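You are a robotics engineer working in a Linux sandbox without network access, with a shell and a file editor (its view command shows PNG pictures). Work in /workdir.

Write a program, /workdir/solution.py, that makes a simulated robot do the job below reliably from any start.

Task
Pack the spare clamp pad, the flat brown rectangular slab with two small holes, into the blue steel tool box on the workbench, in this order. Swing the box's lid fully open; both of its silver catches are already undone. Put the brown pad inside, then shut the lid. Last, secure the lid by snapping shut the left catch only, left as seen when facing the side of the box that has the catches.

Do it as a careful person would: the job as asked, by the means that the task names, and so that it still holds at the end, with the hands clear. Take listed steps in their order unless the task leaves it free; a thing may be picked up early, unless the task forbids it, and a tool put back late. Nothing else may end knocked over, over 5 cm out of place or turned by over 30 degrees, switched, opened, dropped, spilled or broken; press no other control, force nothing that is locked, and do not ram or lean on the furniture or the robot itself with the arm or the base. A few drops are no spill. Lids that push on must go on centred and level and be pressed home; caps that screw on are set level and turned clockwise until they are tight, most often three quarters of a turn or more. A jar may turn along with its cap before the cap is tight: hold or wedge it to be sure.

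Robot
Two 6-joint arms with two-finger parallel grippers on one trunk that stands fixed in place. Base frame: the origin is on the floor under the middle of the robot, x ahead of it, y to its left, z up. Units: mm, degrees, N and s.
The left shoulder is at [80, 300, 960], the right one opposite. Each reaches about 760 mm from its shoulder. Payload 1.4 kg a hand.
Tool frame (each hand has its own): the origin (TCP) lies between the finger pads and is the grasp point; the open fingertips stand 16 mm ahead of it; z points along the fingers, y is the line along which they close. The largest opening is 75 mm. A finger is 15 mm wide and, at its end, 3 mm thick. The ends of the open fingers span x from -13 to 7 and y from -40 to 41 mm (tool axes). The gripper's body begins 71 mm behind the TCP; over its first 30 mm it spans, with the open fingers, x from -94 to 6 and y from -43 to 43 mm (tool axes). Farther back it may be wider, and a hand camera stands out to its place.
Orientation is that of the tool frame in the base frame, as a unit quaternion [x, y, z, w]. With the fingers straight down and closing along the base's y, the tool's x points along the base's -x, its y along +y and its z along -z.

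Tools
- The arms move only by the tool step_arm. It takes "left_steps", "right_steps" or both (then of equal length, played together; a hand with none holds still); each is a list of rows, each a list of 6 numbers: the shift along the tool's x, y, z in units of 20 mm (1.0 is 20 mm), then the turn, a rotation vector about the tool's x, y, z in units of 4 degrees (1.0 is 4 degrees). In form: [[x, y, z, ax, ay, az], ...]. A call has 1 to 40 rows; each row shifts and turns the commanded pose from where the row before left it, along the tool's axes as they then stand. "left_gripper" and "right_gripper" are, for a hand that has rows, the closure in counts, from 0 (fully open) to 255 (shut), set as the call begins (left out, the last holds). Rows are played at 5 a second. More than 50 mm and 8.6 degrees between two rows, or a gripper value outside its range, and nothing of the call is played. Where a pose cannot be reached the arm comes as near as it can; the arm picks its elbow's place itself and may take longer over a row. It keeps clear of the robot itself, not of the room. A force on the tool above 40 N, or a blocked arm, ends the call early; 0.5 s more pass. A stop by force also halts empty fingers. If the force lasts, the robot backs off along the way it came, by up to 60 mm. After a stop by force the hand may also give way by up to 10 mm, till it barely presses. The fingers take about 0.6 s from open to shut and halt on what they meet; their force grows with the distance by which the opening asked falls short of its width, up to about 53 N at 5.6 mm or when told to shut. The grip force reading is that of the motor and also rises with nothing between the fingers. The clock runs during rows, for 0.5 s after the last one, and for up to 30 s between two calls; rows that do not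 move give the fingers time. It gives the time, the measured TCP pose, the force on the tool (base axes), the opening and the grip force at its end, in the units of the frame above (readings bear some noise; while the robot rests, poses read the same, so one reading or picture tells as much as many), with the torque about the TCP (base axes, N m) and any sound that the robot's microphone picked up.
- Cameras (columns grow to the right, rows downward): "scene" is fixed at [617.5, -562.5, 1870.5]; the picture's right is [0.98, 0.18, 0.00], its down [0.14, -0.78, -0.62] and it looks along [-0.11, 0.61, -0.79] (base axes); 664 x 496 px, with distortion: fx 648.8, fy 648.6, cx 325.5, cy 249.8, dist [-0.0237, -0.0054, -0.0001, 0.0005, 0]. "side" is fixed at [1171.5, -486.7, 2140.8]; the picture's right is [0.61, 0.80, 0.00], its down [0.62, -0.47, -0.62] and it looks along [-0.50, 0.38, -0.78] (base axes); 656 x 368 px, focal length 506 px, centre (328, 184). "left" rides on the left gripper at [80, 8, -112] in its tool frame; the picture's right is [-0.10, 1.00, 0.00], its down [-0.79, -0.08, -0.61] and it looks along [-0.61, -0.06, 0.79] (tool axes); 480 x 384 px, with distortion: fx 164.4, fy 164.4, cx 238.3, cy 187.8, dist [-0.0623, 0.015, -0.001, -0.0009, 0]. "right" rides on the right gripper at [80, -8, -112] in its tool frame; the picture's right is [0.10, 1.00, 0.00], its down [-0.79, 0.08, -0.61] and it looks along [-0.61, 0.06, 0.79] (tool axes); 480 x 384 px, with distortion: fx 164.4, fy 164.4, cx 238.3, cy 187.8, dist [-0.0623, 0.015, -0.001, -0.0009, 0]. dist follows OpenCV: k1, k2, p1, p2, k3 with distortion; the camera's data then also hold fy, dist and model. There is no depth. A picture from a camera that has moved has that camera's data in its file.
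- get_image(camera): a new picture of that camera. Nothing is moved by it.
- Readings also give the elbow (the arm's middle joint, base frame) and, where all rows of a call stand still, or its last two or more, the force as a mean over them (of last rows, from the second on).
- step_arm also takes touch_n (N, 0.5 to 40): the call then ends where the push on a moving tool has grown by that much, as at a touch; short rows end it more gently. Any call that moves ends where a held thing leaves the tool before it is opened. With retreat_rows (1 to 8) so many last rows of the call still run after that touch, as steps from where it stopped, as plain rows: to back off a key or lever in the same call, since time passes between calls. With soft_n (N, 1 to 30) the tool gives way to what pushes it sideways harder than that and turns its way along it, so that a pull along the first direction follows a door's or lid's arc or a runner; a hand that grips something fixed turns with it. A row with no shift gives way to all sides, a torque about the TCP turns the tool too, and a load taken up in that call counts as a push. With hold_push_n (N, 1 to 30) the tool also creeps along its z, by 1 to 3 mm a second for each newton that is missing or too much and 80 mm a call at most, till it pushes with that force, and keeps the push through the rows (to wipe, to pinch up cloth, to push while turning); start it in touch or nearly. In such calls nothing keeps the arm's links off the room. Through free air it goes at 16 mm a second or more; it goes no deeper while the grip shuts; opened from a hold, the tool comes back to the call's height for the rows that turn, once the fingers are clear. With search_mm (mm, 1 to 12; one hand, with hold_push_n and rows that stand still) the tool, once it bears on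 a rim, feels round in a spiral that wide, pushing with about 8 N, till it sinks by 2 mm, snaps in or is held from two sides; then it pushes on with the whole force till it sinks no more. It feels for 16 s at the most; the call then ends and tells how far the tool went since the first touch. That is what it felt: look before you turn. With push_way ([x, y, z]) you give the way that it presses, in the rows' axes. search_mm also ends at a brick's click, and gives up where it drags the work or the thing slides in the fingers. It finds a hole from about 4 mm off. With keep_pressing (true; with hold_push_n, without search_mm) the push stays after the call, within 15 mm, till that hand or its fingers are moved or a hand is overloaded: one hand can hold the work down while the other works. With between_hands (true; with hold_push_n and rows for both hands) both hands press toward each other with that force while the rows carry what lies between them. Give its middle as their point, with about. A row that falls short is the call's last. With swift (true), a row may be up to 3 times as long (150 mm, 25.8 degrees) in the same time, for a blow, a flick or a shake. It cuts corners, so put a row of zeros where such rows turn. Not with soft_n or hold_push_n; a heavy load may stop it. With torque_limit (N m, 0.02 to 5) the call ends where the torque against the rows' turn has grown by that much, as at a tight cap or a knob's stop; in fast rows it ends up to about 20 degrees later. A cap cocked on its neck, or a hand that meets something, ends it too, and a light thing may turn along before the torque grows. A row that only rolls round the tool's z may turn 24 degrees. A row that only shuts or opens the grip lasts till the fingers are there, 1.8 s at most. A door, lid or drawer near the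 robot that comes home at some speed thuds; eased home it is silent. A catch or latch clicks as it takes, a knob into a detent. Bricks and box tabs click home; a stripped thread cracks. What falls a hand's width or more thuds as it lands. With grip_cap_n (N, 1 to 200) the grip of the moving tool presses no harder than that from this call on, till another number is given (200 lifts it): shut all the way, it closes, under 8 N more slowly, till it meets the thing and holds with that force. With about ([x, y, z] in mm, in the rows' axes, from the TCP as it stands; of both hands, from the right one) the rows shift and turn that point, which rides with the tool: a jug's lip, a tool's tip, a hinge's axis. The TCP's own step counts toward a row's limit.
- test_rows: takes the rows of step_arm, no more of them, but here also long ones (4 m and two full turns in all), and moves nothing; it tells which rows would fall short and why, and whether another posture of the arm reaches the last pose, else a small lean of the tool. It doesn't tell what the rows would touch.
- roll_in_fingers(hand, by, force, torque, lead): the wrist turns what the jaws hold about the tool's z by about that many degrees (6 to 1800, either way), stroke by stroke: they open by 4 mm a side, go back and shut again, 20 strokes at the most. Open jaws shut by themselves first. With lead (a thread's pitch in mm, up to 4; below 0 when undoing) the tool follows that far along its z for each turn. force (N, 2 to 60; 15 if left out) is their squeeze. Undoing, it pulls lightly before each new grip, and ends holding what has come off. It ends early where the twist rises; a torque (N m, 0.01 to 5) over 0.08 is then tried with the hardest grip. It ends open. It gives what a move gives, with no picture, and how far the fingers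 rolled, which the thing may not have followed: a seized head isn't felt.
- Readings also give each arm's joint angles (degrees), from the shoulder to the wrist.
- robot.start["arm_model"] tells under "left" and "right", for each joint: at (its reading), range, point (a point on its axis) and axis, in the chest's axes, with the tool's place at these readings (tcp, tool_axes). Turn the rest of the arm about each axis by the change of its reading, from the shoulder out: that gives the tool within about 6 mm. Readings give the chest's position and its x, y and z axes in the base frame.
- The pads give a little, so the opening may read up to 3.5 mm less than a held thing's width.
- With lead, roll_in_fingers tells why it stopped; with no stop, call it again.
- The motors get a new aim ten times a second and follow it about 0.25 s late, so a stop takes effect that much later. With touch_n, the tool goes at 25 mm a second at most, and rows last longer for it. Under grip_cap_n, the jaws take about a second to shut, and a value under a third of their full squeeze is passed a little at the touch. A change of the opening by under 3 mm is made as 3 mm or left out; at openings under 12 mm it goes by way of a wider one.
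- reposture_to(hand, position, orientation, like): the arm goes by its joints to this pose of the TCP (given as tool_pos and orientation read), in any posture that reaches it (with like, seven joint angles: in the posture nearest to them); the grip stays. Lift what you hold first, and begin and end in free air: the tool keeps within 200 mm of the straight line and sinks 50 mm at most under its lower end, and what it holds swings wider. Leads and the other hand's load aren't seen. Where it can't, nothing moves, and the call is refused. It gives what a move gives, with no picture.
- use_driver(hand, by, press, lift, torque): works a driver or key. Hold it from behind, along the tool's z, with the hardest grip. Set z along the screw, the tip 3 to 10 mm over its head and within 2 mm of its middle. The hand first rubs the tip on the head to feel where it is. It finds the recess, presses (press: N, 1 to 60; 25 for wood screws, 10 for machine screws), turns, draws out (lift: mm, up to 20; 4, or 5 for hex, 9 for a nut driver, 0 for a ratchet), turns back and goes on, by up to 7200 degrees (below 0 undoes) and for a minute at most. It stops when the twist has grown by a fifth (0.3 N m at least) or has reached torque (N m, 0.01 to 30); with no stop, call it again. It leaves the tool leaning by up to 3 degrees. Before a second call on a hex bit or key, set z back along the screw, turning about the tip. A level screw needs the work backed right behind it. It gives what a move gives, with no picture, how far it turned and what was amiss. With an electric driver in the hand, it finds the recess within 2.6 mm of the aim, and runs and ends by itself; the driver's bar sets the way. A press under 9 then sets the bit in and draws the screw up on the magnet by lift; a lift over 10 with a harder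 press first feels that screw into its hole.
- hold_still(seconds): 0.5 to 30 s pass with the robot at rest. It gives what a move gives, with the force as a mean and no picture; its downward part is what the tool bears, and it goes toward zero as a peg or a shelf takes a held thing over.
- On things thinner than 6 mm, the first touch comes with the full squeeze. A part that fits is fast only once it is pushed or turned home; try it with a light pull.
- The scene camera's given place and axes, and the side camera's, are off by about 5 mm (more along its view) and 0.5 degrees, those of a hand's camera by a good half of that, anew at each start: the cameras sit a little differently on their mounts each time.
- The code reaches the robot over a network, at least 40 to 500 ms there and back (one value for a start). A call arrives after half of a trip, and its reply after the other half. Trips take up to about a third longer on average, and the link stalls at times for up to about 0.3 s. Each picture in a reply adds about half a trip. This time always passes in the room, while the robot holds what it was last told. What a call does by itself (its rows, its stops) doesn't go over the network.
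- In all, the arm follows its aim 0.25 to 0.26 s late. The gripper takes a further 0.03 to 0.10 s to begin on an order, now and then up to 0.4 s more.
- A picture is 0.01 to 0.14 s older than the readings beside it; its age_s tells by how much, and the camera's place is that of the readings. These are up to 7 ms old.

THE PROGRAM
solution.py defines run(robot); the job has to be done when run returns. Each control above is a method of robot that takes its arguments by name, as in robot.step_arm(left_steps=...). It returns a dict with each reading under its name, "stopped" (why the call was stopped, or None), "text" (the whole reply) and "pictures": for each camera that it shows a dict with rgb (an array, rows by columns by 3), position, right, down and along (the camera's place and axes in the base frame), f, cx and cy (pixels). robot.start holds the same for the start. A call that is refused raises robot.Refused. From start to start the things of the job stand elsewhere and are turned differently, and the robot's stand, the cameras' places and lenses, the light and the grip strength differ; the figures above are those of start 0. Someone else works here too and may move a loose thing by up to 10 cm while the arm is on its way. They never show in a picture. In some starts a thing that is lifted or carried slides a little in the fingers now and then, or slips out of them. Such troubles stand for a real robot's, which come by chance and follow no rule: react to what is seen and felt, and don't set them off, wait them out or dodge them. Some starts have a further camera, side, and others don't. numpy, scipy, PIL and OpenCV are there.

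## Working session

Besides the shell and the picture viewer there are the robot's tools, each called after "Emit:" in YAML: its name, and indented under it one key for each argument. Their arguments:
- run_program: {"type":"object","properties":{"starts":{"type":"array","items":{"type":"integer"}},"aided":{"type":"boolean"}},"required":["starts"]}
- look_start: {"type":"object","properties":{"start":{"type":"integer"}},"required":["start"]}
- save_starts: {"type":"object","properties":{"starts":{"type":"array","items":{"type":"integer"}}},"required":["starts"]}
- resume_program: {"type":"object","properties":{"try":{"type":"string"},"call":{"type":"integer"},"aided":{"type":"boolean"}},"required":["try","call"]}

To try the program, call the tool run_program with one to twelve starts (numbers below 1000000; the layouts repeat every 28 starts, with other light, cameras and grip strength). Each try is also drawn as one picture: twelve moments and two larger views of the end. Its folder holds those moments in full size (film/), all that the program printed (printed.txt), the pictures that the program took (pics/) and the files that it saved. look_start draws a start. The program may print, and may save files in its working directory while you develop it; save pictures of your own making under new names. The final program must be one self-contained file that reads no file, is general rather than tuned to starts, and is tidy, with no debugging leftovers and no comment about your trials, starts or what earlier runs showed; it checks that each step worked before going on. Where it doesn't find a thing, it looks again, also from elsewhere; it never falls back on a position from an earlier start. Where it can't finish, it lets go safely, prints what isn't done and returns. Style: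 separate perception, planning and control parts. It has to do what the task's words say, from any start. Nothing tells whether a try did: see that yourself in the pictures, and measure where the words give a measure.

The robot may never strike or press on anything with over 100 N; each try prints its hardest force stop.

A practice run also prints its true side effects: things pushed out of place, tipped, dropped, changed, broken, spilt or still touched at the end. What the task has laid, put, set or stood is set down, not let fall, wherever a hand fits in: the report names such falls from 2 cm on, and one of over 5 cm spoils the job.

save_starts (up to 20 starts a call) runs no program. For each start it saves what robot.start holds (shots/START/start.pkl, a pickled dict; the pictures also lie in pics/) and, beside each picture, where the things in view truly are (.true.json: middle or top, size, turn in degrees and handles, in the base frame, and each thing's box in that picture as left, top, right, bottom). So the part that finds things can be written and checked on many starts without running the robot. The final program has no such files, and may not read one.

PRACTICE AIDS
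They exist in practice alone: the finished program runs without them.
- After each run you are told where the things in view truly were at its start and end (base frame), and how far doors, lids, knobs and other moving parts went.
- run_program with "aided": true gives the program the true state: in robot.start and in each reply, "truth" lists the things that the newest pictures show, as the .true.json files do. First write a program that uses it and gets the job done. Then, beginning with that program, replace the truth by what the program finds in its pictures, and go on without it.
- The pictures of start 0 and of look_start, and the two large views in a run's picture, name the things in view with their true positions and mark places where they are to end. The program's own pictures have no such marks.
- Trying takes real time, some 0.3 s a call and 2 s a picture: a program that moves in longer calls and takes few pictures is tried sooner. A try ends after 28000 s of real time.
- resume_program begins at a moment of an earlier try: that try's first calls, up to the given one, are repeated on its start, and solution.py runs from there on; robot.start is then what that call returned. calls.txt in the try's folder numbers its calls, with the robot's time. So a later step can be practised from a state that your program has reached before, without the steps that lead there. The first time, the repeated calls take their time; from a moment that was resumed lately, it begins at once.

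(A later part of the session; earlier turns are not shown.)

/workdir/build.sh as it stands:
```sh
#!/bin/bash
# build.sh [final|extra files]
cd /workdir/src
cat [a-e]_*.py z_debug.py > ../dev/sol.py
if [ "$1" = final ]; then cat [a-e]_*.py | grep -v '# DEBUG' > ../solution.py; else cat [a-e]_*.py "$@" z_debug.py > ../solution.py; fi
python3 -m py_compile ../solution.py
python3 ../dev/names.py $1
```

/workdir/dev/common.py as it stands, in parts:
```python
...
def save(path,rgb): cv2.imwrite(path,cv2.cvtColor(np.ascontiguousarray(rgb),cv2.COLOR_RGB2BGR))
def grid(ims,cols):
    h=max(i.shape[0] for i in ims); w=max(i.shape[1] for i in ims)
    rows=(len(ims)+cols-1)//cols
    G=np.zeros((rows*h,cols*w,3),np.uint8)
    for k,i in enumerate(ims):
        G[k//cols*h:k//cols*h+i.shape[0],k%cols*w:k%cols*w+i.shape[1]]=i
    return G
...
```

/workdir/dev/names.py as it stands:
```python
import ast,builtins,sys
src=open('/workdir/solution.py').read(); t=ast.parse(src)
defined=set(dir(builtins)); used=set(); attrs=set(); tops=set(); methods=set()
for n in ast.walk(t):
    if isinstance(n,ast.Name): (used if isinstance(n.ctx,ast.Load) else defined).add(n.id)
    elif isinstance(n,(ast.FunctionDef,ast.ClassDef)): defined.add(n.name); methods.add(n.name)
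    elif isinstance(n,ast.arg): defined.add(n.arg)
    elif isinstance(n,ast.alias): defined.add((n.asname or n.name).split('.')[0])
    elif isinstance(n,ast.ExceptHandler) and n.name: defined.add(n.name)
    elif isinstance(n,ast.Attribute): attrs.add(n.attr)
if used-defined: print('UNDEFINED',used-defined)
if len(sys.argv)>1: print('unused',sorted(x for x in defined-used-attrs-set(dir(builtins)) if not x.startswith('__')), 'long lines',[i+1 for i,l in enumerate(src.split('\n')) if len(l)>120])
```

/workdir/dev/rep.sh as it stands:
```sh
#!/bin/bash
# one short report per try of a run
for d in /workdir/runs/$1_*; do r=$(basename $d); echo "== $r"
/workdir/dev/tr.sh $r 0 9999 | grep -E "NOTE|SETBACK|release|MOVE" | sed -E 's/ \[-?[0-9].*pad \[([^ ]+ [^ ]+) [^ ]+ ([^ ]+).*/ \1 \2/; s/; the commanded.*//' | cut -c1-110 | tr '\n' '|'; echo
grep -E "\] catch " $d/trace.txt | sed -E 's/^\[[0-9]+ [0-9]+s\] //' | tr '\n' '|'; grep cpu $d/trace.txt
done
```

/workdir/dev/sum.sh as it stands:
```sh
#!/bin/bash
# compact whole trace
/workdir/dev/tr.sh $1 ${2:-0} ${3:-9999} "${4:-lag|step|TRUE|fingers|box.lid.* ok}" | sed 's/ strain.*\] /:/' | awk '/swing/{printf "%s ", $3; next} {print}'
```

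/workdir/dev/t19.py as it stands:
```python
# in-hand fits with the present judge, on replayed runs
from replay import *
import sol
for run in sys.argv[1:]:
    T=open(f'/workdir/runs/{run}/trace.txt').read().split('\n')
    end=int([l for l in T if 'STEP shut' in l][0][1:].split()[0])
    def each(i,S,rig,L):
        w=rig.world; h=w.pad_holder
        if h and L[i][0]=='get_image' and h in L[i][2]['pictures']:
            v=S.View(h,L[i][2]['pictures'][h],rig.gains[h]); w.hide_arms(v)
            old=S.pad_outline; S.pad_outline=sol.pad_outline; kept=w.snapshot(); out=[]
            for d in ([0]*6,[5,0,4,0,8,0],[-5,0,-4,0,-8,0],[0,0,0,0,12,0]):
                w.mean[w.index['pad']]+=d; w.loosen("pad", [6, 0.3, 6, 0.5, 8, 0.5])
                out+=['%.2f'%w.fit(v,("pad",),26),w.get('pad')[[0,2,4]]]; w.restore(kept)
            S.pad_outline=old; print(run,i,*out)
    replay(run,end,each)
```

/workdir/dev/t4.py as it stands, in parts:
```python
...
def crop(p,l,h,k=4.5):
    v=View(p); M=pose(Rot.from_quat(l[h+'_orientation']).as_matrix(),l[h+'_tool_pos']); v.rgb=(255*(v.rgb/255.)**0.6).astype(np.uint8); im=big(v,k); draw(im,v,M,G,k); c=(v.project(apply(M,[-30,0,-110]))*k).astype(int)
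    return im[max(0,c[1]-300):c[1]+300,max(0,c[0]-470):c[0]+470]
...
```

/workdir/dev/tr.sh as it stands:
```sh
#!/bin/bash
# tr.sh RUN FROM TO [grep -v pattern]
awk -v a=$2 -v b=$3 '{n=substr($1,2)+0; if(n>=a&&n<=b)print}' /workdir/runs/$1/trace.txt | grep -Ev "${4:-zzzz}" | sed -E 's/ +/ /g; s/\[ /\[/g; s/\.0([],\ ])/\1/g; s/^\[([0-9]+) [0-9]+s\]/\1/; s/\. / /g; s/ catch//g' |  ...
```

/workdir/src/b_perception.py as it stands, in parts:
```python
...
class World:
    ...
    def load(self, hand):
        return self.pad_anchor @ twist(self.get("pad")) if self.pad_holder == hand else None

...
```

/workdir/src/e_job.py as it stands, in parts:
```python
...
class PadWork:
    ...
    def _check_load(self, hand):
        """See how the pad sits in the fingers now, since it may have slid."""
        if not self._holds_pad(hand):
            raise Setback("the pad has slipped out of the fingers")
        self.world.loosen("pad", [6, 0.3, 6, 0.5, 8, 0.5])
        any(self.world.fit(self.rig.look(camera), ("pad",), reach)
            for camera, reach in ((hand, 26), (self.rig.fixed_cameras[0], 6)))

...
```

View /workdir/view/z.png

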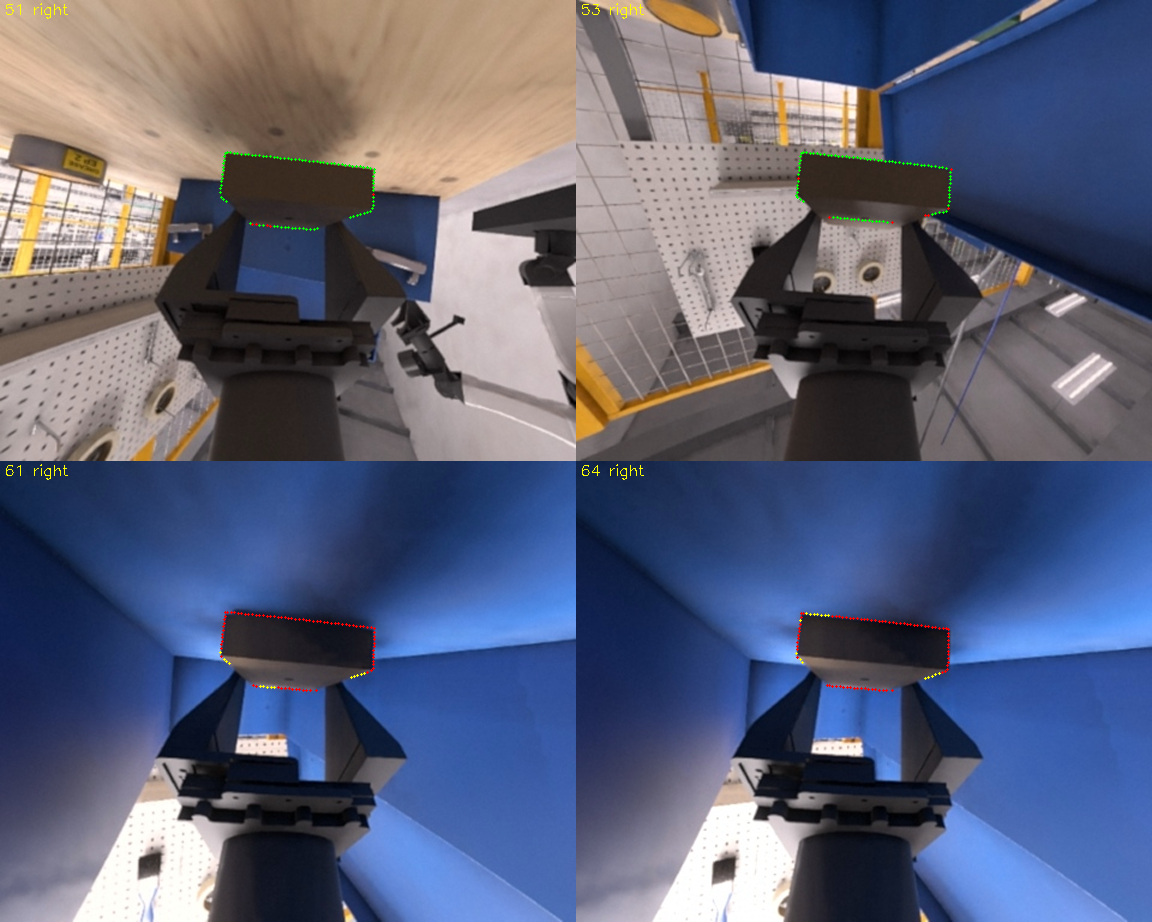

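```bash
cd /workdir/dev; sed -i 's/for d in (\[0\]\*6,.*/for d,R in (([0]*6,40),([0,0,9,0,0,0],26),([0,0,9,0,0,0],40),([3,0,5,0,0,0],16),([-3,0,-4,0,0,0],16)):/; s/("pad",),26)/("pad",),R)/' t19.py
(python3 t19.py 018_start66 018_start67 > /tmp/a.txt & python3 t19.py 018_start69 018_start71 > /tmp/b.txt; wait; cat /tmp/a.txt /tmp/b.txt | sed -E 's/ +/ /g; s/\[ /\[/g; s/018_start//')
```

```text
66 45 0.94 [-1.4 0.3 -0.2] 0.94 [-1.4 0.5 -0.2] 0.94 [-1.4 0.5 -0.2] 0.94 [-1.3 0.4 -0.2] 0.94 [-1.4 0.2 -0.2]
66 47 0.94 [-1.3 0.3 -0.2] 0.94 [-1.3 0.5 -0.2] 0.94 [-1.3 0.5 -0.2] 0.94 [-1.2 0.4 -0.2] 0.94 [-1.3 0.2 -0.3]
66 48 0.93 [-1.3 0.3 -0.3] 0.94 [-1.3 0.4 -0.3] 0.94 [-1.3 0.4 -0.3] 0.94 [-1.3 0.3 -0.3] 0.93 [-1.4 0.2 -0.3]
66 53 0.75 [-1.3 0.3 -0.2] 0.75 [-1.3 0.4 -0.2] 0.75 [-1.3 0.4 -0.2] 0.75 [-1.3 0.3 -0.2] 0.75 [-1.4 0.2 -0.2]
66 56 0.76 [-1.3 0.2 -0.2] 0.76 [-1.3 0.3 -0.1] 0.77 [-1.3 0.3 -0.1] 0.76 [-1.3 0.3 -0.1] 0.76 [-1.3 0.2 -0.2]
66 59 0.78 [-1.3 0.4 -0.4] 0.78 [-1.3 0.4 -0.4] 0.78 [-1.3 0.4 -0.4] 0.78 [-1.3 0.4 -0.4] 0.78 [-1.3 0.4 -0.4]
67 51 0.95 [0. 0.4 0.1] 0.95 [0. 0.6 0.1] 0.95 [0. 0.6 0. ] 0.95 [0.1 0.5 0.1] 0.95 [-0. 0.3 0.1]
67 53 0.94 [-0.1 -3.3 3.8] 0.96 [0. 0.4 0.1] 0.96 [0. 0.4 0.1] 0.96 [0.1 0.3 0.2] 0.94 [-0.2 -3.4 3.8]
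67 54 0.97 [-0. 0.2 0.2] 0.96 [-0.1 0.4 0.2] 0.96 [-0.1 0.4 0.2] 0.96 [-0. 0.3 0.2] 0.95 [-0.2 -3.5 4. ]
67 59 0.94 [-0.2 0.5 0.1] 0.94 [-0.2 0.6 0.1] 0.93 [-0.2 0.7 0.1] 0.94 [-0.2 0.6 0.1] 0.94 [-0.3 0.4 0.1]
67 61 0.56 [-0.2 0.2 -0. ] 0.59 [-0.3 0.3 -0.1] 0.61 [-0.2 0.3 -0.1] 0.57 [-0.2 0.2 -0.1] 0.59 [-0.3 0.2 0. ]
67 64 0.84 [-0.2 0.3 0.1] 0.83 [-0.3 0.4 0.1] 0.85 [-0.2 0.4 0.1] 0.85 [-0.2 0.4 0.1] 0.84 [-0.3 0.3 0.1]
69 43 1.00 [1.8 0.6 0.2] 1.00 [1.8 0.8 0.2] 1.00 [1.8 0.8 0.2] 1.00 [1.9 0.8 0.2] 1.00 [1.8 0.6 0.2]
69 46 0.95 [1.8 0.9 0. ] 0.95 [1.8 1.1 -0. ] 0.95 [1.8 1.1 -0. ] 0.95 [1.8 1. -0. ] 0.94 [1.7 0.8 0. ]
69 48 1.00 [1.7 0.8 0.1] 1.00 [1.7 1. 0.1] 1.00 [1.7 1. 0.1] 1.00 [1.8 0.9 0.1] 1.00 [1.7 0.7 0.1]
69 60 0.89 [0.1 -0.1 0.2] 0.89 [0.1 0.1 0.2] 0.89 [0.1 0.1 0.2] 0.89 [0.2 -0. 0.2] 0.89 [0. -0.2 0.2]
69 62 0.98 [0.2 -0.1 0.1] 0.98 [0.2 0.1 0.1] 0.98 [0.2 0.1 0.1] 0.98 [0.2 -0. 0.1] 0.98 [0.1 -0.2 0.1]
69 63 0.98 [0. -0.1 0.2] 0.98 [0. 0.1 0.1] 0.98 [0. 0.1 0.1] 0.98 [0.1 0. 0.1] 0.98 [-0. -0.2 0.2]
69 68 0.98 [-0.2 0.1 0.1] 0.98 [-0.2 0.3 0.1] 0.98 [-0.2 0.3 0.1] 0.98 [-0.1 0.2 0.1] 0.98 [-0.2 0. 0.2]
69 70 0.91 [-0.7 -0.6 -0. ] 0.88 [-0.7 -0.5 -0. ] 0.90 [-0.7 -0.5 -0. ] 0.89 [-0.7 -0.5 -0. ] 0.89 [-0.8 -0.6 -0. ]
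69 73 0.95 [-0.1 -0.2 0.3] 0.96 [-0.1 0. 0.3] 0.95 [-0.1 0. 0.3] 0.96 [-0. -0. 0.3] 0.95 [-0.1 -0.2 0.3]
71 47 1.00 [0.4 0.6 -0.1] 1.00 [0.4 0.8 -0.1] 1.00 [0.4 0.8 -0.1] 1.00 [0.5 0.7 -0.1] 1.00 [0.4 0.5 -0.1]
71 49 0.96 [0.2 -2.9 3.5] 0.96 [0.3 -2.8 3.5] 0.95 [0.2 -2.7 3.5] 0.95 [0.3 -2.8 3.5] 0.95 [0.1 -3. 3.5]
71 50 0.92 [0.2 -3.1 3.6] 0.95 [0.2 -2.8 3.6] 0.93 [0.2 -2.8 3.6] 0.95 [0.3 -2.9 3.6] 0.92 [0.1 -3.2 3.6]
71 54 0.95 [0.4 -2.1 -0.6] 0.95 [0.4 -2. -0.7] 0.95 [0.4 -2. -0.7] 0.95 [0.4 -2. -0.6] 0.95 [0.3 -2.1 -0.6]
71 57 0.85 [0.3 -2.1 -0.7] 0.85 [0.3 -2. -0.7] 0.84 [0.3 -2. -0.7] 0.85 [0.4 -2. -0.7] 0.85 [0.3 -2.1 -0.7]
71 60 0.88 [0.4 -2.1 -0.7] 0.88 [0.4 -2. -0.7] 0.88 [0.3 -2. -0.7] 0.88 [0.4 -2. -0.7] 0.88 [0.3 -2.1 -0.6]
```

```bash
cd /workdir && sed -i 's/((hand, 26), (self.rig.fixed/((hand, 40), (self.rig.fixed/' src/e_job.py && ./build.sh
```

```text
(no output)
```

Emit:
run_program:
  starts: [73,74,77,79,82,62,80,57]

```text
start 73: the program ran to its end; ended at 277 s after 117 calls; force stops 0; side effects: none; picture: runs/019_start73/film.png
truly, at the start (base frame, mm): tool box lid middle [605.0, 88.0, 1051.0], turned to -0.0 degrees (shut 0.0, open 100.0); spare clamp pad middle [518.0, -171.0, 909.0], turned 110.0 degrees; tool box middle [605.0, 91.0, 962.0], turned 0.0 degrees; tool box left catch middle [464.0, -15.0, 984.0], turned to 80.0 degrees (shut 0.0, open 80.0); washer middle [490.0, -310.0, 901.0], turned -90.0 degrees; washer middle [490.0, -345.0, 901.0], turned -90.0 degrees; washer middle [490.0, -380.0, 901.0], turned -90.0 degrees; washer middle [525.0, -310.0, 901.0], turned -90.0 degrees; washer middle [525.0, -345.0, 901.0], turned -90.0 degrees; right workbench drawer middle [598.0, -199.0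, 778.0], slid to 0.0 (shut 0.0, open 415.0); marker pen middle [620.0, 450.0, 909.0], turned -82.0 degrees; left workbench drawer middle [598.0, 459.0, 778.0], slid to 0.0 (shut 0.0, open 415.0); bolt middle [670.0, -310.0, 909.0], turned -98.0 degrees; bolt middle [702.0, -310.0, 909.0], turned -92.0 degrees; measuring jug middle [650.0, -470.0, 972.0], turned 110.0 degrees; bolt middle [734.0, -310.0, 909.0], turned -86.0 degrees
truly, at the end (base frame, mm): tool box lid middle [605.0, 88.0, 1051.0], turned to -0.0 degrees (shut 0.0, open 100.0); spare clamp pad middle [575.0, 94.0, 912.0], turned -157.0 degrees; tool box middle [605.0, 92.0, 962.0], turned 0.0 degrees; tool box left catch middle [485.0, -15.0, 1019.0], turned to 0.0 degrees (shut 0.0, open 80.0); washer middle [490.0, -380.0, 901.0], turned -90.0 degrees; washer middle [490.0, -345.0, 901.0], turned -90.0 degrees; washer middle [490.0, -310.0, 901.0], turned -90.0 degrees; washer middle [525.0, -345.0, 901.0], turned -90.0 degrees; washer middle [525.0, -310.0, 901.0], turned -90.0 degrees; measuring jug middle [650.0, -470.0, 972.0], turned 110.0 degrees; marker pen middle [620.0, 450.0, 909.0], turned -82.0 degrees; parts scale tare button middle [524.0, 675.0, 919.0], slid to -0.0 (shut 0.0, open 2.0); bolt middle [670.0, -310.0, 909.0], turned -98.0 degrees; bolt middle [702.0, -310.0, 909.0], turned -92.0 degrees; left workbench drawer middle [598.0, 459.0, 778.0], slid to 0.0 (shut 0.0, open 415.0); bolt middle [734.0, -310.0, 909.0], turned -86.0 degrees
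truly, parts that move: tool box lid turns from 0 (shut) to 100 (open) degrees: -0 at the start, -0 to 100 on the way, -0 at the end; tool box left catch turns from 0 (shut) to 80 (open) degrees: 80 at the start, -0 to 80 on the way, 0 at the end; right workbench drawer slides from 0 (shut) to 415 (open) mm: 0 at the start, 0 to 0 on the way, 0 at the end; left workbench drawer slides from 0 (shut) to 415 (open) mm: 0 at the start, 0 to 0 on the way, 0 at the end; parts scale tare button slides from 0 (shut) to 2 (open) mm: -0 at the start, -0 to -0 on the way, -0 at the end; tool box right catch turns from 0 (shut) to 80 (open) degrees: 80 at the start, 80 to 80 on the way, 80 at the end
Done.

start 74: the program ran to its end; ended at 313 s after 137 calls; force stops 0; side effects: none; picture: runs/019_start74/film.png
truly, at the start (base frame, mm): tool box lid middle [655.0, 138.0, 1051.0], turned to -0.0 degrees (shut 0.0, open 100.0); spare clamp pad middle [562.0, -209.0, 909.0], turned -4.0 degrees; tool box middle [655.0, 141.0, 962.0], turned 0.0 degrees; tool box left catch middle [514.0, 35.0, 984.0], turned to 80.0 degrees (shut 0.0, open 80.0); washer middle [540.0, -295.0, 901.0], turned -90.0 degrees; washer middle [540.0, -330.0, 901.0], turned -90.0 degrees; washer middle [540.0, -260.0, 901.0], turned -90.0 degrees; washer middle [575.0, -295.0, 901.0], turned -90.0 degrees; washer middle [575.0, -260.0, 901.0], turned -90.0 degrees; right workbench drawer middle [648.0, -149.0, 778.0], slid to 0.0 (shut 0.0, open 415.0); bolt middle [720.0, -260.0, 909.0], turned -98.0 degrees; measuring jug middle [700.0, -420.0, 972.0], turned 110.0 degrees; bolt middle [752.0, -260.0, 909.0], turned -92.0 degrees; bolt middle [784.0, -260.0, 909.0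], turned -86.0 degrees; left workbench drawer middle [648.0, 509.0, 778.0], slid to 0.0 (shut 0.0, open 415.0); marker pen middle [670.0, 500.0, 909.0], turned -82.0 degrees
truly, at the end (base frame, mm): tool box lid middle [655.0, 138.0, 1051.0], turned to -0.0 degrees (shut 0.0, open 100.0); spare clamp pad middle [665.0, 144.0, 912.0], turned -5.0 degrees; tool box middle [655.0, 142.0, 962.0], turned 0.0 degrees; tool box left catch middle [535.0, 35.0, 1019.0], turned to 0.0 degrees (shut 0.0, open 80.0); washer middle [540.0, -330.0, 901.0], turned -90.0 degrees; washer middle [540.0, -295.0, 901.0], turned -90.0 degrees; washer middle [540.0, -260.0, 901.0], turned -90.0 degrees; washer middle [575.0, -295.0, 901.0], turned -90.0 degrees; washer middle [575.0, -260.0, 901.0], turned -90.0 degrees; measuring jug middle [700.0, -420.0, 972.0], turned 110.0 degrees; marker pen middle [670.0, 500.0, 909.0], turned -82.0 degrees; parts scale tare button middle [574.0, 725.0, 919.0], slid to -0.0 (shut 0.0, open 2.0)
truly, parts that move: tool box lid turns from 0 (shut) to 100 (open) degrees: -0 at the start, -0 to 100 on the way, -0 at the end; tool box left catch turns from 0 (shut) to 80 (open) degrees: 80 at the start, -0 to 80 on the way, 0 at the end; right workbench drawer slides from 0 (shut) to 415 (open) mm: 0 at the start, 0 to 0 on the way, 0 at the end; left workbench drawer slides from 0 (shut) to 415 (open) mm: 0 at the start, 0 to 0 on the way, 0 at the end; parts scale tare button slides from 0 (shut) to 2 (open) mm: -0 at the start, -0 to -0 on the way, -0 at the end; tool box right catch turns from 0 (shut) to 80 (open) degrees: 80 at the start, 80 to 80 on the way, 80 at the end
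Done.

start 77: the program ran to its end; ended at 360 s after 141 calls; force stops 0; side effects: none; picture: runs/019_start77/film.png
truly, at the start (base frame, mm): tool box lid middle [655.0, 138.0, 1051.0], turned to -0.0 degrees (shut 0.0, open 100.0); spare clamp pad middle [539.0, -179.0, 909.0], turned -109.0 degrees; tool box middle [655.0, 141.0, 962.0], turned 0.0 degrees; tool box left catch middle [514.0, 35.0, 984.0], turned to 80.0 degrees (shut 0.0, open 80.0); washer middle [540.0, -295.0, 901.0], turned -90.0 degrees; washer middle [540.0, -330.0, 901.0], turned -90.0 degrees; washer middle [540.0, -260.0, 901.0], turned -90.0 degrees; washer middle [575.0, -295.0, 901.0], turned -90.0 degrees; washer middle [575.0, -260.0, 901.0], turned -90.0 degrees; right workbench drawer middle [648.0, -149.0, 778.0], slid to 0.0 (shut 0.0, open 415.0); bolt middle [720.0, -260.0, 909.0], turned -98.0 degrees; measuring jug middle [700.0, -420.0, 972.0], turned 110.0 degrees; bolt middle [752.0, -260.0, 909.0], turned -92.0 degrees; bolt middle [784.0, -260.0, 909.0], turned -86.0 degrees; left workbench drawer middle [648.0, 509.0, 778.0], slid to 0.0 (shut 0.0, open 415.0); marker pen middle [670.0, 500.0, 909.0], turned -82.0 degrees
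truly, at the end (base frame, mm): tool box lid middle [655.0, 138.0, 1051.0], turned to -0.0 degrees (shut 0.0, open 100.0); spare clamp pad middle [664.0, 140.0, 912.0], turned -175.0 degrees; tool box middle [655.0, 142.0, 962.0], turned 0.0 degrees; tool box left catch middle [535.0, 35.0, 1019.0], turned to 0.0 degrees (shut 0.0, open 80.0); washer middle [540.0, -330.0, 901.0], turned -90.0 degrees; washer middle [540.0, -295.0, 901.0], turned -90.0 degrees; washer middle [540.0, -260.0, 901.0], turned -90.0 degrees; washer middle [575.0, -295.0, 901.0], turned -90.0 degrees; washer middle [575.0, -260.0, 901.0], turned -90.0 degrees; measuring jug middle [700.0, -420.0, 972.0], turned 110.0 degrees; marker pen middle [670.0, 500.0, 909.0], turned -82.0 degrees
truly, parts that move: tool box lid turns from 0 (shut) to 100 (open) degrees: -0 at the start, -0 to 100 on the way, -0 at the end; tool box left catch turns from 0 (shut) to 80 (open) degrees: 80 at the start, -0 to 80 on the way, 0 at the end; right workbench drawer slides from 0 (shut) to 415 (open) mm: 0 at the start, 0 to 0 on the way, 0 at the end; left workbench drawer slides from 0 (shut) to 415 (open) mm: 0 at the start, 0 to 0 on the way, 0 at the end; parts scale tare button slides from 0 (shut) to 2 (open) mm: -0 at the start, -0 to -0 on the way, -0 at the end; tool box right catch turns from 0 (shut) to 80 (open) degrees: 80 at the start, 80 to 80 on the way, 80 at the end
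Done.

start 79: the program ran to its end; ended at 342 s after 139 calls; force stops 0; side effects: none; picture: runs/019_start79/film.png
truly, at the start (base frame, mm): tool box lid middle [655.0, 138.0, 1051.0], turned to -0.0 degrees (shut 0.0, open 100.0); spare clamp pad middle [581.0, -38.0, 909.0], turned 178.0 degrees; tool box middle [655.0, 141.0, 962.0], turned 0.0 degrees; tool box left catch middle [514.0, 35.0, 984.0], turned to 80.0 degrees (shut 0.0, open 80.0); washer middle [540.0, -295.0, 901.0], turned -90.0 degrees; washer middle [540.0, -330.0, 901.0], turned -90.0 degrees; washer middle [540.0, -260.0, 901.0], turned -90.0 degrees; washer middle [575.0, -295.0, 901.0], turned -90.0 degrees; washer middle [575.0, -260.0, 901.0], turned -90.0 degrees; right workbench drawer middle [648.0, -149.0, 778.0], slid to 0.0 (shut 0.0, open 415.0); bolt middle [720.0, -260.0, 909.0], turned -98.0 degrees; measuring jug middle [700.0, -420.0, 972.0], turned 110.0 degrees; bolt middle [752.0, -260.0, 909.0], turned -92.0 degrees; bolt middle [784.0, -260.0, 909.0], turned -86.0 degrees; left workbench drawer middle [648.0, 509.0, 778.0], slid to 0.0 (shut 0.0, open 415.0); marker pen middle [670.0, 500.0, 909.0], turned -82.0 degrees
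truly, at the end (base frame, mm): tool box lid middle [655.0, 139.0, 1051.0], turned to -0.0 degrees (shut 0.0, open 100.0); spare clamp pad middle [656.0, 143.0, 912.0], turned 169.0 degrees; tool box middle [655.0, 142.0, 962.0], turned 0.0 degrees; tool box left catch middle [535.0, 35.0, 1019.0], turned to 0.0 degrees (shut 0.0, open 80.0); washer middle [540.0, -330.0, 901.0], turned -90.0 degrees; washer middle [540.0, -295.0, 901.0], turned -90.0 degrees; washer middle [540.0, -260.0, 901.0], turned -90.0 degrees; washer middle [575.0, -295.0, 901.0], turned -90.0 degrees; washer middle [575.0, -260.0, 901.0], turned -90.0 degrees; measuring jug middle [700.0, -420.0, 972.0], turned 110.0 degrees; marker pen middle [670.0, 500.0, 909.0], turned -82.0 degrees; parts scale tare button middle [574.0, 725.0, 919.0], slid to -0.0 (shut 0.0, open 2.0)
truly, parts that move: tool box lid turns from 0 (shut) to 100 (open) degrees: -0 at the start, -0 to 100 on the way, -0 at the end; tool box left catch turns from 0 (shut) to 80 (open) degrees: 80 at the start, -0 to 80 on the way, 0 at the end; right workbench drawer slides from 0 (shut) to 415 (open) mm: 0 at the start, 0 to 0 on the way, 0 at the end; left workbench drawer slides from 0 (shut) to 415 (open) mm: 0 at the start, 0 to 0 on the way, 0 at the end; parts scale tare button slides from 0 (shut) to 2 (open) mm: -0 at the start, -0 to -0 on the way, -0 at the end; tool box right catch turns from 0 (shut) to 80 (open) degrees: 80 at the start, 80 to 80 on the way, 80 at the end
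Done.

start 82: the program ran to its end; ended at 257 s after 113 calls; force stops 0; side effects: none; picture: runs/019_start82/film.png
truly, at the start (base frame, mm): tool box lid middle [655.0, -62.0, 1051.0], turned to -0.0 degrees (shut 0.0, open 100.0); spare clamp pad middle [608.0, -248.0, 909.0], turned -164.0 degrees; tool box middle [655.0, -59.0, 962.0], turned 0.0 degrees; tool box left catch middle [514.0, -165.0, 984.0], turned to 80.0 degrees (shut 0.0, open 80.0); washer middle [540.0, -460.0, 901.0], turned -90.0 degrees; washer middle [575.0, -460.0, 901.0], turned -90.0 degrees; washer middle [540.0, -495.0, 901.0], turned -90.0 degrees; washer middle [575.0, -495.0, 901.0], turned -90.0 degrees; left workbench drawer middle [648.0, 309.0, 778.0], slid to 0.0 (shut 0.0, open 415.0); washer middle [540.0, -530.0, 901.0], turned -90.0 degrees; marker pen middle [670.0, 300.0, 909.0], turned -82.0 degrees; right workbench drawer middle [648.0, -349.0, 778.0], slid to 0.0 (shut 0.0, open 415.0); parts scale tare button middle [574.0, 525.0, 919.0], slid to -0.0 (shut 0.0, open 2.0); bolt middle [720.0, -460.0, 909.0], turned -98.0 degrees; parts scale middle [660.0, 580.0, 909.0], turned -90.0 degrees; bolt middle [752.0, -460.0, 909.0], turned -92.0 degrees
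truly, at the end (base frame, mm): tool box lid middle [655.0, -62.0, 1051.0], turned to -0.0 degrees (shut 0.0, open 100.0); spare clamp pad middle [659.0, -47.0, 912.0], turned -170.0 degrees; tool box middle [655.0, -58.0, 962.0], turned 0.0 degrees; tool box left catch middle [535.0, -165.0, 1019.0], turned to 0.0 degrees (shut 0.0, open 80.0); washer middle [540.0, -460.0, 901.0], turned -90.0 degrees; washer middle [540.0, -495.0, 901.0], turned -90.0 degrees; washer middle [540.0, -530.0, 901.0], turned -90.0 degrees; washer middle [575.0, -460.0, 901.0], turned -90.0 degrees; washer middle [575.0, -495.0, 901.0], turned -90.0 degrees; parts scale tare button middle [574.0, 525.0, 919.0], slid to -0.0 (shut 0.0, open 2.0); marker pen middle [670.0, 300.0, 909.0], turned -82.0 degrees; parts scale middle [660.0, 580.0, 909.0], turned -90.0 degrees; bolt middle [720.0, -460.0, 909.0], turned -98.0 degrees; right workbench drawer middle [648.0, -349.0, 778.0], slid to 0.0 (shut 0.0, open 415.0)
truly, parts that move: tool box lid turns from 0 (shut) to 100 (open) degrees: -0 at the start, -0 to 100 on the way, -0 at the end; tool box left catch turns from 0 (shut) to 80 (open) degrees: 80 at the start, -0 to 80 on the way, 0 at the end; left workbench drawer slides from 0 (shut) to 415 (open) mm: 0 at the start, 0 to 0 on the way, 0 at the end; right workbench drawer slides from 0 (shut) to 415 (open) mm: 0 at the start, 0 to 0 on the way, 0 at the end; parts scale tare button slides from 0 (shut) to 2 (open) mm: -0 at the start, -0 to -0 on the way, -0 at the end; tool box right catch turns from 0 (shut) to 80 (open) degrees: 80 at the start, 80 to 80 on the way, 80 at the end
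Done.

start 62: the program ran to its end; ended at 335 s after 139 calls; force stops 0; side effects: none; picture: runs/019_start62/film.png
truly, at the start (base frame, mm): tool box lid middle [704.0, 1.0, 1060.0], turned to -0.0 degrees (shut 0.0, open 100.0); spare clamp pad middle [567.0, -161.0, 909.0], turned 47.0 degrees; tool box middle [704.0, -4.0, 971.0], turned -1.0 degrees; tool box left catch middle [562.0, -106.0, 1003.0], turned to 80.0 degrees (shut 0.0, open 80.0); washer middle [590.0, -410.0, 901.0], turned -90.0 degrees; washer middle [590.0, -445.0, 901.0], turned -90.0 degrees; washer middle [625.0, -410.0, 901.0], turned -90.0 degrees; washer middle [590.0, -480.0, 901.0], turned -90.0 degrees; washer middle [625.0, -445.0, 901.0], turned -90.0 degrees; right workbench drawer middle [698.0, -299.0, 778.0], slid to 0.0 (shut 0.0, open 415.0); left workbench drawer middle [698.0, 359.0, 778.0], slid to 0.0 (shut 0.0, open 415.0); marker pen middle [720.0, 350.0, 909.0], turned -82.0 degrees; parts scale tare button middle [624.0, 575.0, 919.0], slid to -0.0 (shut 0.0, open 2.0); bolt middle [770.0, -410.0, 909.0], turned -98.0 degrees; bolt middle [802.0, -410.0, 909.0], turned -92.0 degrees; sponge middle [830.0, 230.0, 916.0]
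truly, at the end (base frame, mm): tool box lid middle [704.0, -14.0, 1051.0], turned to -0.0 degrees (shut 0.0, open 100.0); spare clamp pad middle [666.0, -12.0, 912.0], turned 20.0 degrees; tool box middle [704.0, -11.0, 962.0], turned -1.0 degrees; tool box left catch middle [582.0, -115.0, 1019.0], turned to 0.0 degrees (shut 0.0, open 80.0); washer middle [590.0, -410.0, 901.0], turned -90.0 degrees; washer middle [590.0, -445.0, 901.0], turned -90.0 degrees; washer middle [590.0, -480.0, 901.0], turned -90.0 degrees; washer middle [625.0, -410.0, 901.0], turned -90.0 degrees; washer middle [625.0, -445.0, 901.0], turned -90.0 degrees; marker pen middle [720.0, 350.0, 909.0], turned -82.0 degrees
truly, parts that move: tool box lid turns from 0 (shut) to 100 (open) degrees: -0 at the start, -0 to 100 on the way, -0 at the end; tool box left catch turns from 0 (shut) to 80 (open) degrees: 80 at the start, -0 to 80 on the way, 0 at the end; right workbench drawer slides from 0 (shut) to 415 (open) mm: 0 at the start, 0 to 0 on the way, 0 at the end; left workbench drawer slides from 0 (shut) to 415 (open) mm: 0 at the start, 0 to 0 on the way, 0 at the end; parts scale tare button slides from 0 (shut) to 2 (open) mm: -0 at the start, -0 to -0 on the way, -0 at the end; tool box right catch turns from 0 (shut) to 80 (open) degrees: 80 at the start, 80 to 80 on the way, 80 at the end
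Done.

start 80: the program ran to its end; ended at 339 s after 154 calls; force stops 0; side effects: none; picture: runs/019_start80/film.png
truly, at the start (base frame, mm): tool box lid middle [655.0, 6.0, 1061.0], turned to -0.0 degrees (shut 0.0, open 100.0); spare clamp pad middle [539.0, -120.0, 909.0], turned -164.0 degrees; tool box middle [655.0, 0.0, 972.0], turned -1.0 degrees; tool box left catch middle [512.0, -100.0, 1005.0], turned to 79.8 degrees (shut 0.0, open 80.0); washer middle [540.0, -410.0, 901.0], turned -90.0 degrees; washer middle [540.0, -445.0, 901.0], turned -90.0 degrees; washer middle [575.0, -410.0, 901.0], turned -90.0 degrees; washer middle [575.0, -445.0, 901.0], turned -90.0 degrees; washer middle [540.0, -480.0, 901.0], turned -90.0 degrees; right workbench drawer middle [648.0, -299.0, 778.0], slid to 0.0 (shut 0.0, open 415.0); marker pen middle [670.0, 350.0, 909.0], turned -82.0 degrees; left workbench drawer middle [648.0, 359.0, 778.0], slid to 0.0 (shut 0.0, open 415.0); parts scale tare button middle [574.0, 575.0, 919.0], slid to -0.0 (shut 0.0, open 2.0); bolt middle [720.0, -410.0, 909.0], turned -98.0 degrees; bolt middle [752.0, -410.0, 909.0], turned -92.0 degrees; sponge middle [780.0, 230.0, 916.0]
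truly, at the end (base frame, mm): tool box lid middle [676.0, 157.0, 1114.0], turned to 100.0 degrees (shut 0.0, open 100.0); spare clamp pad middle [539.0, -120.0, 909.0], turned -165.0 degrees; tool box middle [663.0, 0.0, 972.0], turned -5.0 degrees; tool box left catch middle [515.0, -92.0, 1005.0], turned to 80.0 degrees (shut 0.0, open 80.0); washer middle [540.0, -410.0, 901.0], turned -90.0 degrees; washer middle [540.0, -445.0, 901.0], turned -90.0 degrees; washer middle [540.0, -480.0, 901.0], turned -90.0 degrees; washer middle [575.0, -410.0, 901.0], turned -90.0 degrees; washer middle [575.0, -445.0, 901.0], turned -90.0 degrees; parts scale tare button middle [574.0, 575.0, 919.0], slid to -0.0 (shut 0.0, open 2.0); marker pen middle [670.0, 350.0, 909.0], turned -82.0 degrees; bolt middle [720.0, -410.0, 909.0], turned -98.0 degrees; measuring jug middle [700.0, -570.0, 972.0], turned 110.0 degrees; parts scale middle [660.0, 630.0, 909.0], turned -90.0 degrees; left workbench drawer middle [648.0, 359.0, 778.0], slid to 0.0 (shut 0.0, open 415.0)
truly, parts that move: tool box lid turns from 0 (shut) to 100 (open) degrees: -0 at the start, -0 to 100 on the way, 100 at the end; tool box left catch turns from 0 (shut) to 80 (open) degrees: 79.8 at the start, 79.8 to 80 on the way, 80 at the end; right workbench drawer slides from 0 (shut) to 415 (open) mm: 0 at the start, 0 to 0 on the way, 0 at the end; left workbench drawer slides from 0 (shut) to 415 (open) mm: 0 at the start, 0 to 0 on the way, 0 at the end; parts scale tare button slides from 0 (shut) to 2 (open) mm: -0 at the start, -0 to -0 on the way, -0 at the end; tool box right catch turns from 0 (shut) to 80 (open) degrees: 80 at the start, 80 to 80 on the way, 80 at the end
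Setback: no camera shows the lid
While backing off: no camera shows the lid
Setback: no camera shows the lid
While backing off: no camera shows the lid
Setback: the box or its lid doesn't stand where it should
While backing off: no camera shows the lid
Setback: the box or its lid doesn't stand where it should
While backing off: no camera shows the lid
Setback: the box or its lid doesn't stand where it should
While backing off: no camera shows the lid
Couldn't open the lid. Not done: open the lid, put the pad inside, shut the lid, snap the left catch, take the hands away

start 57: the program ran to its end; ended at 305 s after 130 calls; force stops 0; side effects: none; picture: runs/019_start57/film.png
truly, at the start (base frame, mm): tool box lid middle [655.0, 238.0, 1051.0], turned to -0.0 degrees (shut 0.0, open 100.0); spare clamp pad middle [559.0, 79.0, 909.0], turned 152.0 degrees; tool box middle [655.0, 241.0, 962.0], turned 0.0 degrees; tool box left catch middle [514.0, 135.0, 984.0], turned to 80.0 degrees (shut 0.0, open 80.0); washer middle [540.0, -195.0, 901.0], turned -90.0 degrees; washer middle [540.0, -160.0, 901.0], turned -90.0 degrees; washer middle [575.0, -195.0, 901.0], turned -90.0 degrees; washer middle [575.0, -160.0, 901.0], turned -90.0 degrees; measuring jug middle [700.0, -320.0, 972.0], turned 110.0 degrees; bolt middle [720.0, -160.0, 909.0], turned -98.0 degrees; right workbench drawer middle [648.0, -49.0, 778.0], slid to 0.0 (shut 0.0, open 415.0); bolt middle [752.0, -160.0, 909.0], turned -92.0 degrees; bolt middle [784.0, -160.0, 909.0], turned -86.0 degrees; bolt middle [816.0, -160.0, 909.0], turned -80.0 degrees
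truly, at the end (base frame, mm): tool box lid middle [656.0, 239.0, 1051.0], turned to -0.0 degrees (shut 0.0, open 100.0); spare clamp pad middle [672.0, 244.0, 912.0], turned 177.0 degrees; tool box middle [656.0, 243.0, 962.0], turned 0.0 degrees; tool box left catch middle [536.0, 136.0, 1019.0], turned to 0.0 degrees (shut 0.0, open 80.0); washer middle [540.0, -230.0, 901.0], turned -90.0 degrees; washer middle [540.0, -195.0, 901.0], turned -90.0 degrees; washer middle [575.0, -195.0, 901.0], turned -90.0 degrees; washer middle [540.0, -160.0, 901.0], turned -90.0 degrees; washer middle [575.0, -160.0, 901.0], turned -90.0 degrees; measuring jug middle [700.0, -320.0, 972.0], turned 110.0 degrees; marker pen middle [670.0, 600.0, 909.0], turned -82.0 degrees
truly, parts that move: tool box lid turns from 0 (shut) to 100 (open) degrees: -0 at the start, -0 to 100 on the way, -0 at the end; tool box left catch turns from 0 (shut) to 80 (open) degrees: 80 at the start, -0 to 80 on the way, 0 at the end; right workbench drawer slides from 0 (shut) to 415 (open) mm: 0 at the start, 0 to 0 on the way, 0 at the end; tool box right catch turns from 0 (shut) to 80 (open) degrees: 80 at the start, 80 to 80 on the way, 80 at the end
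Done.
```

```bash
cd /workdir && dev/rep.sh 019
```

```text
== 019_start57
39 MOVE nudge right 556 79.8 151.9|56 MOVE stow left 620.5 52.2 163.2|73 release 0.03 0.26|
catch right 0.00 0.46 4888|[130 305s] cpu 23.93
== 019_start62
40 MOVE stow right 559.3 -165.1 47.2|54 release 0.77 0.00|59 MOVE stow right 561.7 -207.9 47.4|81 release 0.17 3.96|
catch right 4.00 0.37 5186|[139 335s] cpu 29.95
== 019_start73
13 NOTE stopped in row 23 (right hand): the arm was blocked (hand on something outside)|14 NOTE stopped in row 13 (right hand): the arm was blocked (hand on something outside)|37 MOVE stow right 516.8 -168.3 109.8|59 release 3.93 1.88|
catch right -6.00 0.35 4852|[117 277s] cpu 23.00
== 019_start74
40 MOVE relay right 567.2 -214.2 -3.7|52 release 0.57 0.47|55 MOVE stow left 538.5 -94.9 -14.8|77 release 1.52 0.25|
catch right 2.00 0.49 5016|[137 313s] cpu 22.73
== 019_start77
38 MOVE relay right 538.3 -182.3 71.2|42 MOVE relay right 578.9 -143.7 76.5|59 release -1.02 0.18|62 MOVE stow left 534 -118.8 -44.8|80 release 1.26 0.00|
catch right 0.00 0.45 5049|[141 359s] cpu 24.77
== 019_start79
40 MOVE relay right 580.1 -38.7 -2.1|58 release -0.44 0.19|61 MOVE stow left 533.4 -67.6 -15.1|82 release 0.58 0.95|
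catch right 0.00 0.48 4857|[139 342s] cpu 24.64
== 019_start80
50 SETBACK no camera shows the lid|91 SETBACK no camera shows the lid|107 SETBACK the box or its lid doesn't stand where it should|124 SETBACK the box or its lid doesn't stand where it should|141 SETBACK the box or its lid doesn't stand where it should|
[154 339s] cpu 49.16
== 019_start82
37 MOVE stow right 606.5 -249.7 16.2|54 release 2.37 1.41|
catch right -2.00 0.78 6392|[113 257s] cpu 22.20
```

```bash
cd /workdir && dev/sum.sh 019_start80 0 52 'lag|step|TRUE|fingers|silver' | cut -c1-200; dev/tr.sh 019_start80 12 40 'lag|fit|swing' | cut -c1-110
```

```text
0 STEP find the tool box
3 fit scene box+lid 159/184 chi 2.28 ok box [647 10.8 -1.8 0 ] lid 0.00 bench 906.28
3 fit scene box+lid 145/177 chi 1.70 ok box [647.7 9.1 178.3 -0 ] lid -0.00 bench 905.63
3 fit scene box+lid 212/216 chi 1.07 ok box [649.9 -3.3 -1.6 5.8] lid 0.00 bench 901.07
3 fit scene box+lid 137/182 chi 5.10 ok box [647.3 12 178.3 4.6] lid 0.00 bench 906.32
3 scores 0.86 0.98
4 fit left box+lid 73/90 chi 2.92 ok box [646.6 17.8 -2.1 0 ] lid 0.00 bench 903.30
4 fit left box+lid 93/108 chi 0.26 ok box [650.4 -4.1 -1.6 5.8] lid 0.00 bench 901.88
4 scores 1.68 1.84
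6 fit left box+lid 55/109 chi 27.44 ok box [642.8 9.6 -1.5 0.1] lid 0.00 bench 911.74
6 fit left box+lid 136/136 chi 4.33 ok box [648.3 -7.3 -1.5 5.9] lid 0.00 bench 902.69
6 scores 2.18 2.84
7 fit right box+lid 56/92 chi 2.31 ok box [643.1 10.8 -1.6 0.1] lid 0.00 bench 911.27
7 fit right box+lid 78/109 chi 1.93 ok box [647.8 -5.3 -1.5 5.9] lid 0.00 bench 901.75
7 scores 2.79 3.56
9 fit right box+lid 83/105 chi 7.97 ok box [641.5 11.7 -1.5 0.1] lid 0.00 bench 909.75
9 fit right box+lid 104/116 chi 3.84 ok box [647.7 -5.3 -1.6 5.9] lid 0.00 bench 901.83
9 scores 3.58 4.45
9 pad candidate scene 532.71 -122.79 15.00 0.72
9 fit scene pad 50/57 chi 0.24 ok pad [531.7 -118.5 910.8 15.6 0 -0 ]
9 STEP open the lid
11 fit scene box+lid 194/196 chi 0.06 ok box [648.2 -5.9 -1.6 5.9] lid 0.00 bench 901.79
11 fit scene box+lid 102/178 chi 3.88 ok box [649.3 3.1 -2.4 0 ] lid 0.00 bench 902.26
12 fit right box+lid 89/91 chi 8.35 ok box [649 -7.4 -1.8 6 ] lid 0.00 bench 901.57
12 fit right box+lid 65/87 chi 7.23 ok box [648.5 6.8 -1.1 -0 ] lid 0.00 bench 901.87
26.00:5.91 19 fit scene box+lid 170/210 chi 0.23 ok box [649.5 -7 -1.8 6 ] lid 23.84 bench 901.54
19 fit scene box+lid 161/188 chi 4.50 ok box [650.2 1.1 -1.9 0 ] lid 30.02 bench 901.88
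20 fit left box+lid 43/104 chi 0.54 REJECTED box [650.2 1 -2 0 ] lid 30.05 bench 901.49
21 fit scene box+lid 163/188 chi 0.10 ok box [650.2 1.2 -1.9 0 ] lid 30.01 bench 901.86
43.50:6.71 62.50:5.50 79.75:2.11 92.50:0.96 97.00:0.92 102.25:0.90 39 fit scene box+lid 230/271 chi 0.40 REJECTED box [650 1.7 -1.7 0 ] lid 105.96 bench 901.99
39 fit scene box+lid 114/244 chi 9.15 REJECTED box [651.8 39 -1.7 -0 ] lid 92.05 bench 901.73
40 fit side box+lid 137/156 chi 1.41 REJECTED box [652.9 3.2 -1.3 0 ] lid 106.37 bench 901.52
40 fit side box+lid 140/158 chi 3.63 REJECTED box [660.8 22.5 -1.2 0 ] lid 105.85 bench 901.53
42 fit left box+lid 81/151 chi 1.33 REJECTED box [651 -0.7 -3.3 0 ] lid 106.43 bench 902.07
42 fit left box+lid 37/130 chi 1.56 REJECTED box [647.1 12 5.2 0 ] lid 106.53 bench 901.75
44 fit left box+lid 70/154 chi 1.20 REJECTED box [649 3.8 -1.3 0 ] lid 106.49 bench 901.75
44 fit left box+lid 85/150 chi 2.07 REJECTED box [646.2 4.5 -1.1 0 ] lid 106.49 bench 901.59
47 fit right box+lid 98/141 chi 3.18 REJECTED box [650.7 -0.9 -1 0 ] lid 107.84 bench 902.36
47 fit right box+lid 32/131 chi 0.16 REJECTED box [591 84 82 0.] lid 103.31 bench 901.74
49 fit right box+lid 83/128 chi 2.42 REJECTED box [649.9 -0.8 -0.4 0 ] lid 106.56 bench 902.25
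49 fit right box+lid 84/125 chi 1.67 REJECTED box [650 -0.8 -0.3 0 ] lid 106.62 bench 902.46
50 SETBACK no camera shows the lid
51 fit scene box+lid 230/270 chi 0.39 REJECTED box [650 1.6 -1.7 0 ] lid 106.01 bench 901.94
51 fit scene box+lid 113/243 chi 9.13 REJECTED box [651.8 38.9 -1.7 -0 ] lid 92.05 bench 901.73
52 fit side box+lid 138/156 chi 1.52 REJECTED box [653.2 3.3 -1.3 0 ] lid 106.43 bench 901.55
52 fit side box+lid 143/158 chi 3.66 REJECTED box [660.8 22.4 -1.2 0 ] lid 105.88 bench 901.53
13 step right 4 [598.8 -148.5 1053.5 -27.3 2.8 -95.4] F [0.8 1.3 1.8] open 0.00
14 step right 8 [628.4 -109.9 1047.3 -26.9 2.2 -95.5] F [-5.7 -1.8 0.2] open 0.00
15 step right 4 [629.5 -109.6 1050.1 -26.9 2.3 -95.5] F [-3.4 -0.8 -0.1] open 0.00
16 step right 23 [631.5 -72.3 1143.7 -27.4 2.6 -95.7] F [-2.6 -2.3 -7 ] open 0.00
17 step right 8 [632.6 -73.9 1139.2 -28.1 4.1 -96.6] F [-4.9 -1.8 0 ] open 0.00
18 step left 21 [411 -18.5 1119 87.9 30.4 89.8] F [-0.6 2.4 -0.2] open 58.00
22 step left 4 [414 -21.6 1116.7 88.3 29.8 90 ] F [-2.4 5 0.4] open 58.00
23 step left 4 [414.8 -24.8 1119.2 87.9 30 89.9] F [-2 3.7 -1.4] open 58.00
24 step left 8 [469.1 -26.8 1119.1 88.3 29.5 90.5] F [-3.3 4.5 -1.2] open 58.00
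25 step left 4 [469.3 -27.4 1119.6 87.9 29.3 90.3] F [-1.4 0.7 -0.7] open 39.00
26 step right 9 [632.6 -107.7 1082.9 -27.3 4.4 -89.7] F [0.4 1.1 1.8] open 0.00
27 step right 8 [601.1 -146 1070.2 -26.7 6 -90.5] F [4.2 2.1 0 ] open 0.00
28 step left 13 [471 -0.6 1148.9 87.9 42.5 90.7] F [-0.4 -5.5 -3 ] open 39.30
29 step left 9 [474 42.7 1180.7 87.6 60.4 88.4] F [2.6 -5.9 1 ] open 39.10
30 step left 10 [475.3 91.4 1198.2 80.8 79.2 81.9] F [2 -2.7 -1.3] open 39.10
31 step left 8 [476.9 129.9 1198.3 -68.2 85.8 -67.2] F [2.4 -2 0.9] open 39.00
32 step left 6 [477.2 141.7 1187.3 -88.6 83.7 -86.9] F [1.6 -2.3 2.4] open 39.00
33 step left 5 [478.7 155.5 1181.3 -91.6 79 -90.4] F [2.1 -1.7 0.6] open 39.10
34 step left 4 [479 156.3 1180.5 -92 79.2 -90.9] F [-1.1 -0.3 -1.3] open 39.10
35 step left 4 [478.8 156.8 1180.2 -92.3 79.2 -91.4] F [-0.9 0.4 -2.2] open 58.20
36 step left 8 [421.4 148.1 1180.6 -92.4 79.7 -90.4] F [1.8 0.2 2.1] open 58.00
37 step left 19 [336.7 397.7 1101.4 -178.9 39.2 -179.2] F [1.2 -1.5 -1.6] open 58.00
38 step right 27 [332.1 -403.9 1098.8 177.1 38.2 177.5] F [-1.4 1.3 -2.1] open 0.00
```

```bash
cd /workdir/dev && cat > show2.py <<'E'
# show2.py RUN call crop k : each fit of a call in its own tile
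import sys; from common import *
run=sys.argv[1]; crop=list(map(int,sys.argv[3].split(','))); k=float(sys.argv[4])
L=log(run); F=pickle.load(open(f'/workdir/runs/{run}/fits.pkl','rb')); ims=[]
for i in map(int,sys.argv[2].split(',')):
  for f in F:
    if f[0]==i:
        im=cv2.resize(L[i][2]['pictures'][f[1]]['rgb'],None,fx=k,fy=k,interpolation=cv2.INTER_CUBIC)
        for q,g in zip(f[3],f[4]): cv2.circle(im,tuple(np.round((q+.5)*k-.5).astype(int)),2,((0,255,0) if f[5] else (255,255,0)) if g else (255,0,0),-1)
        ims.append(im[int(crop[1]*k):int(crop[3]*k),int(crop[0]*k):int(crop[2]*k)].copy())
save('/workdir/view/z.png',grid(ims,2))
E
python3 show2.py 019_start80 19 260,110,540,340 2.2
```

```text
(no output)
```

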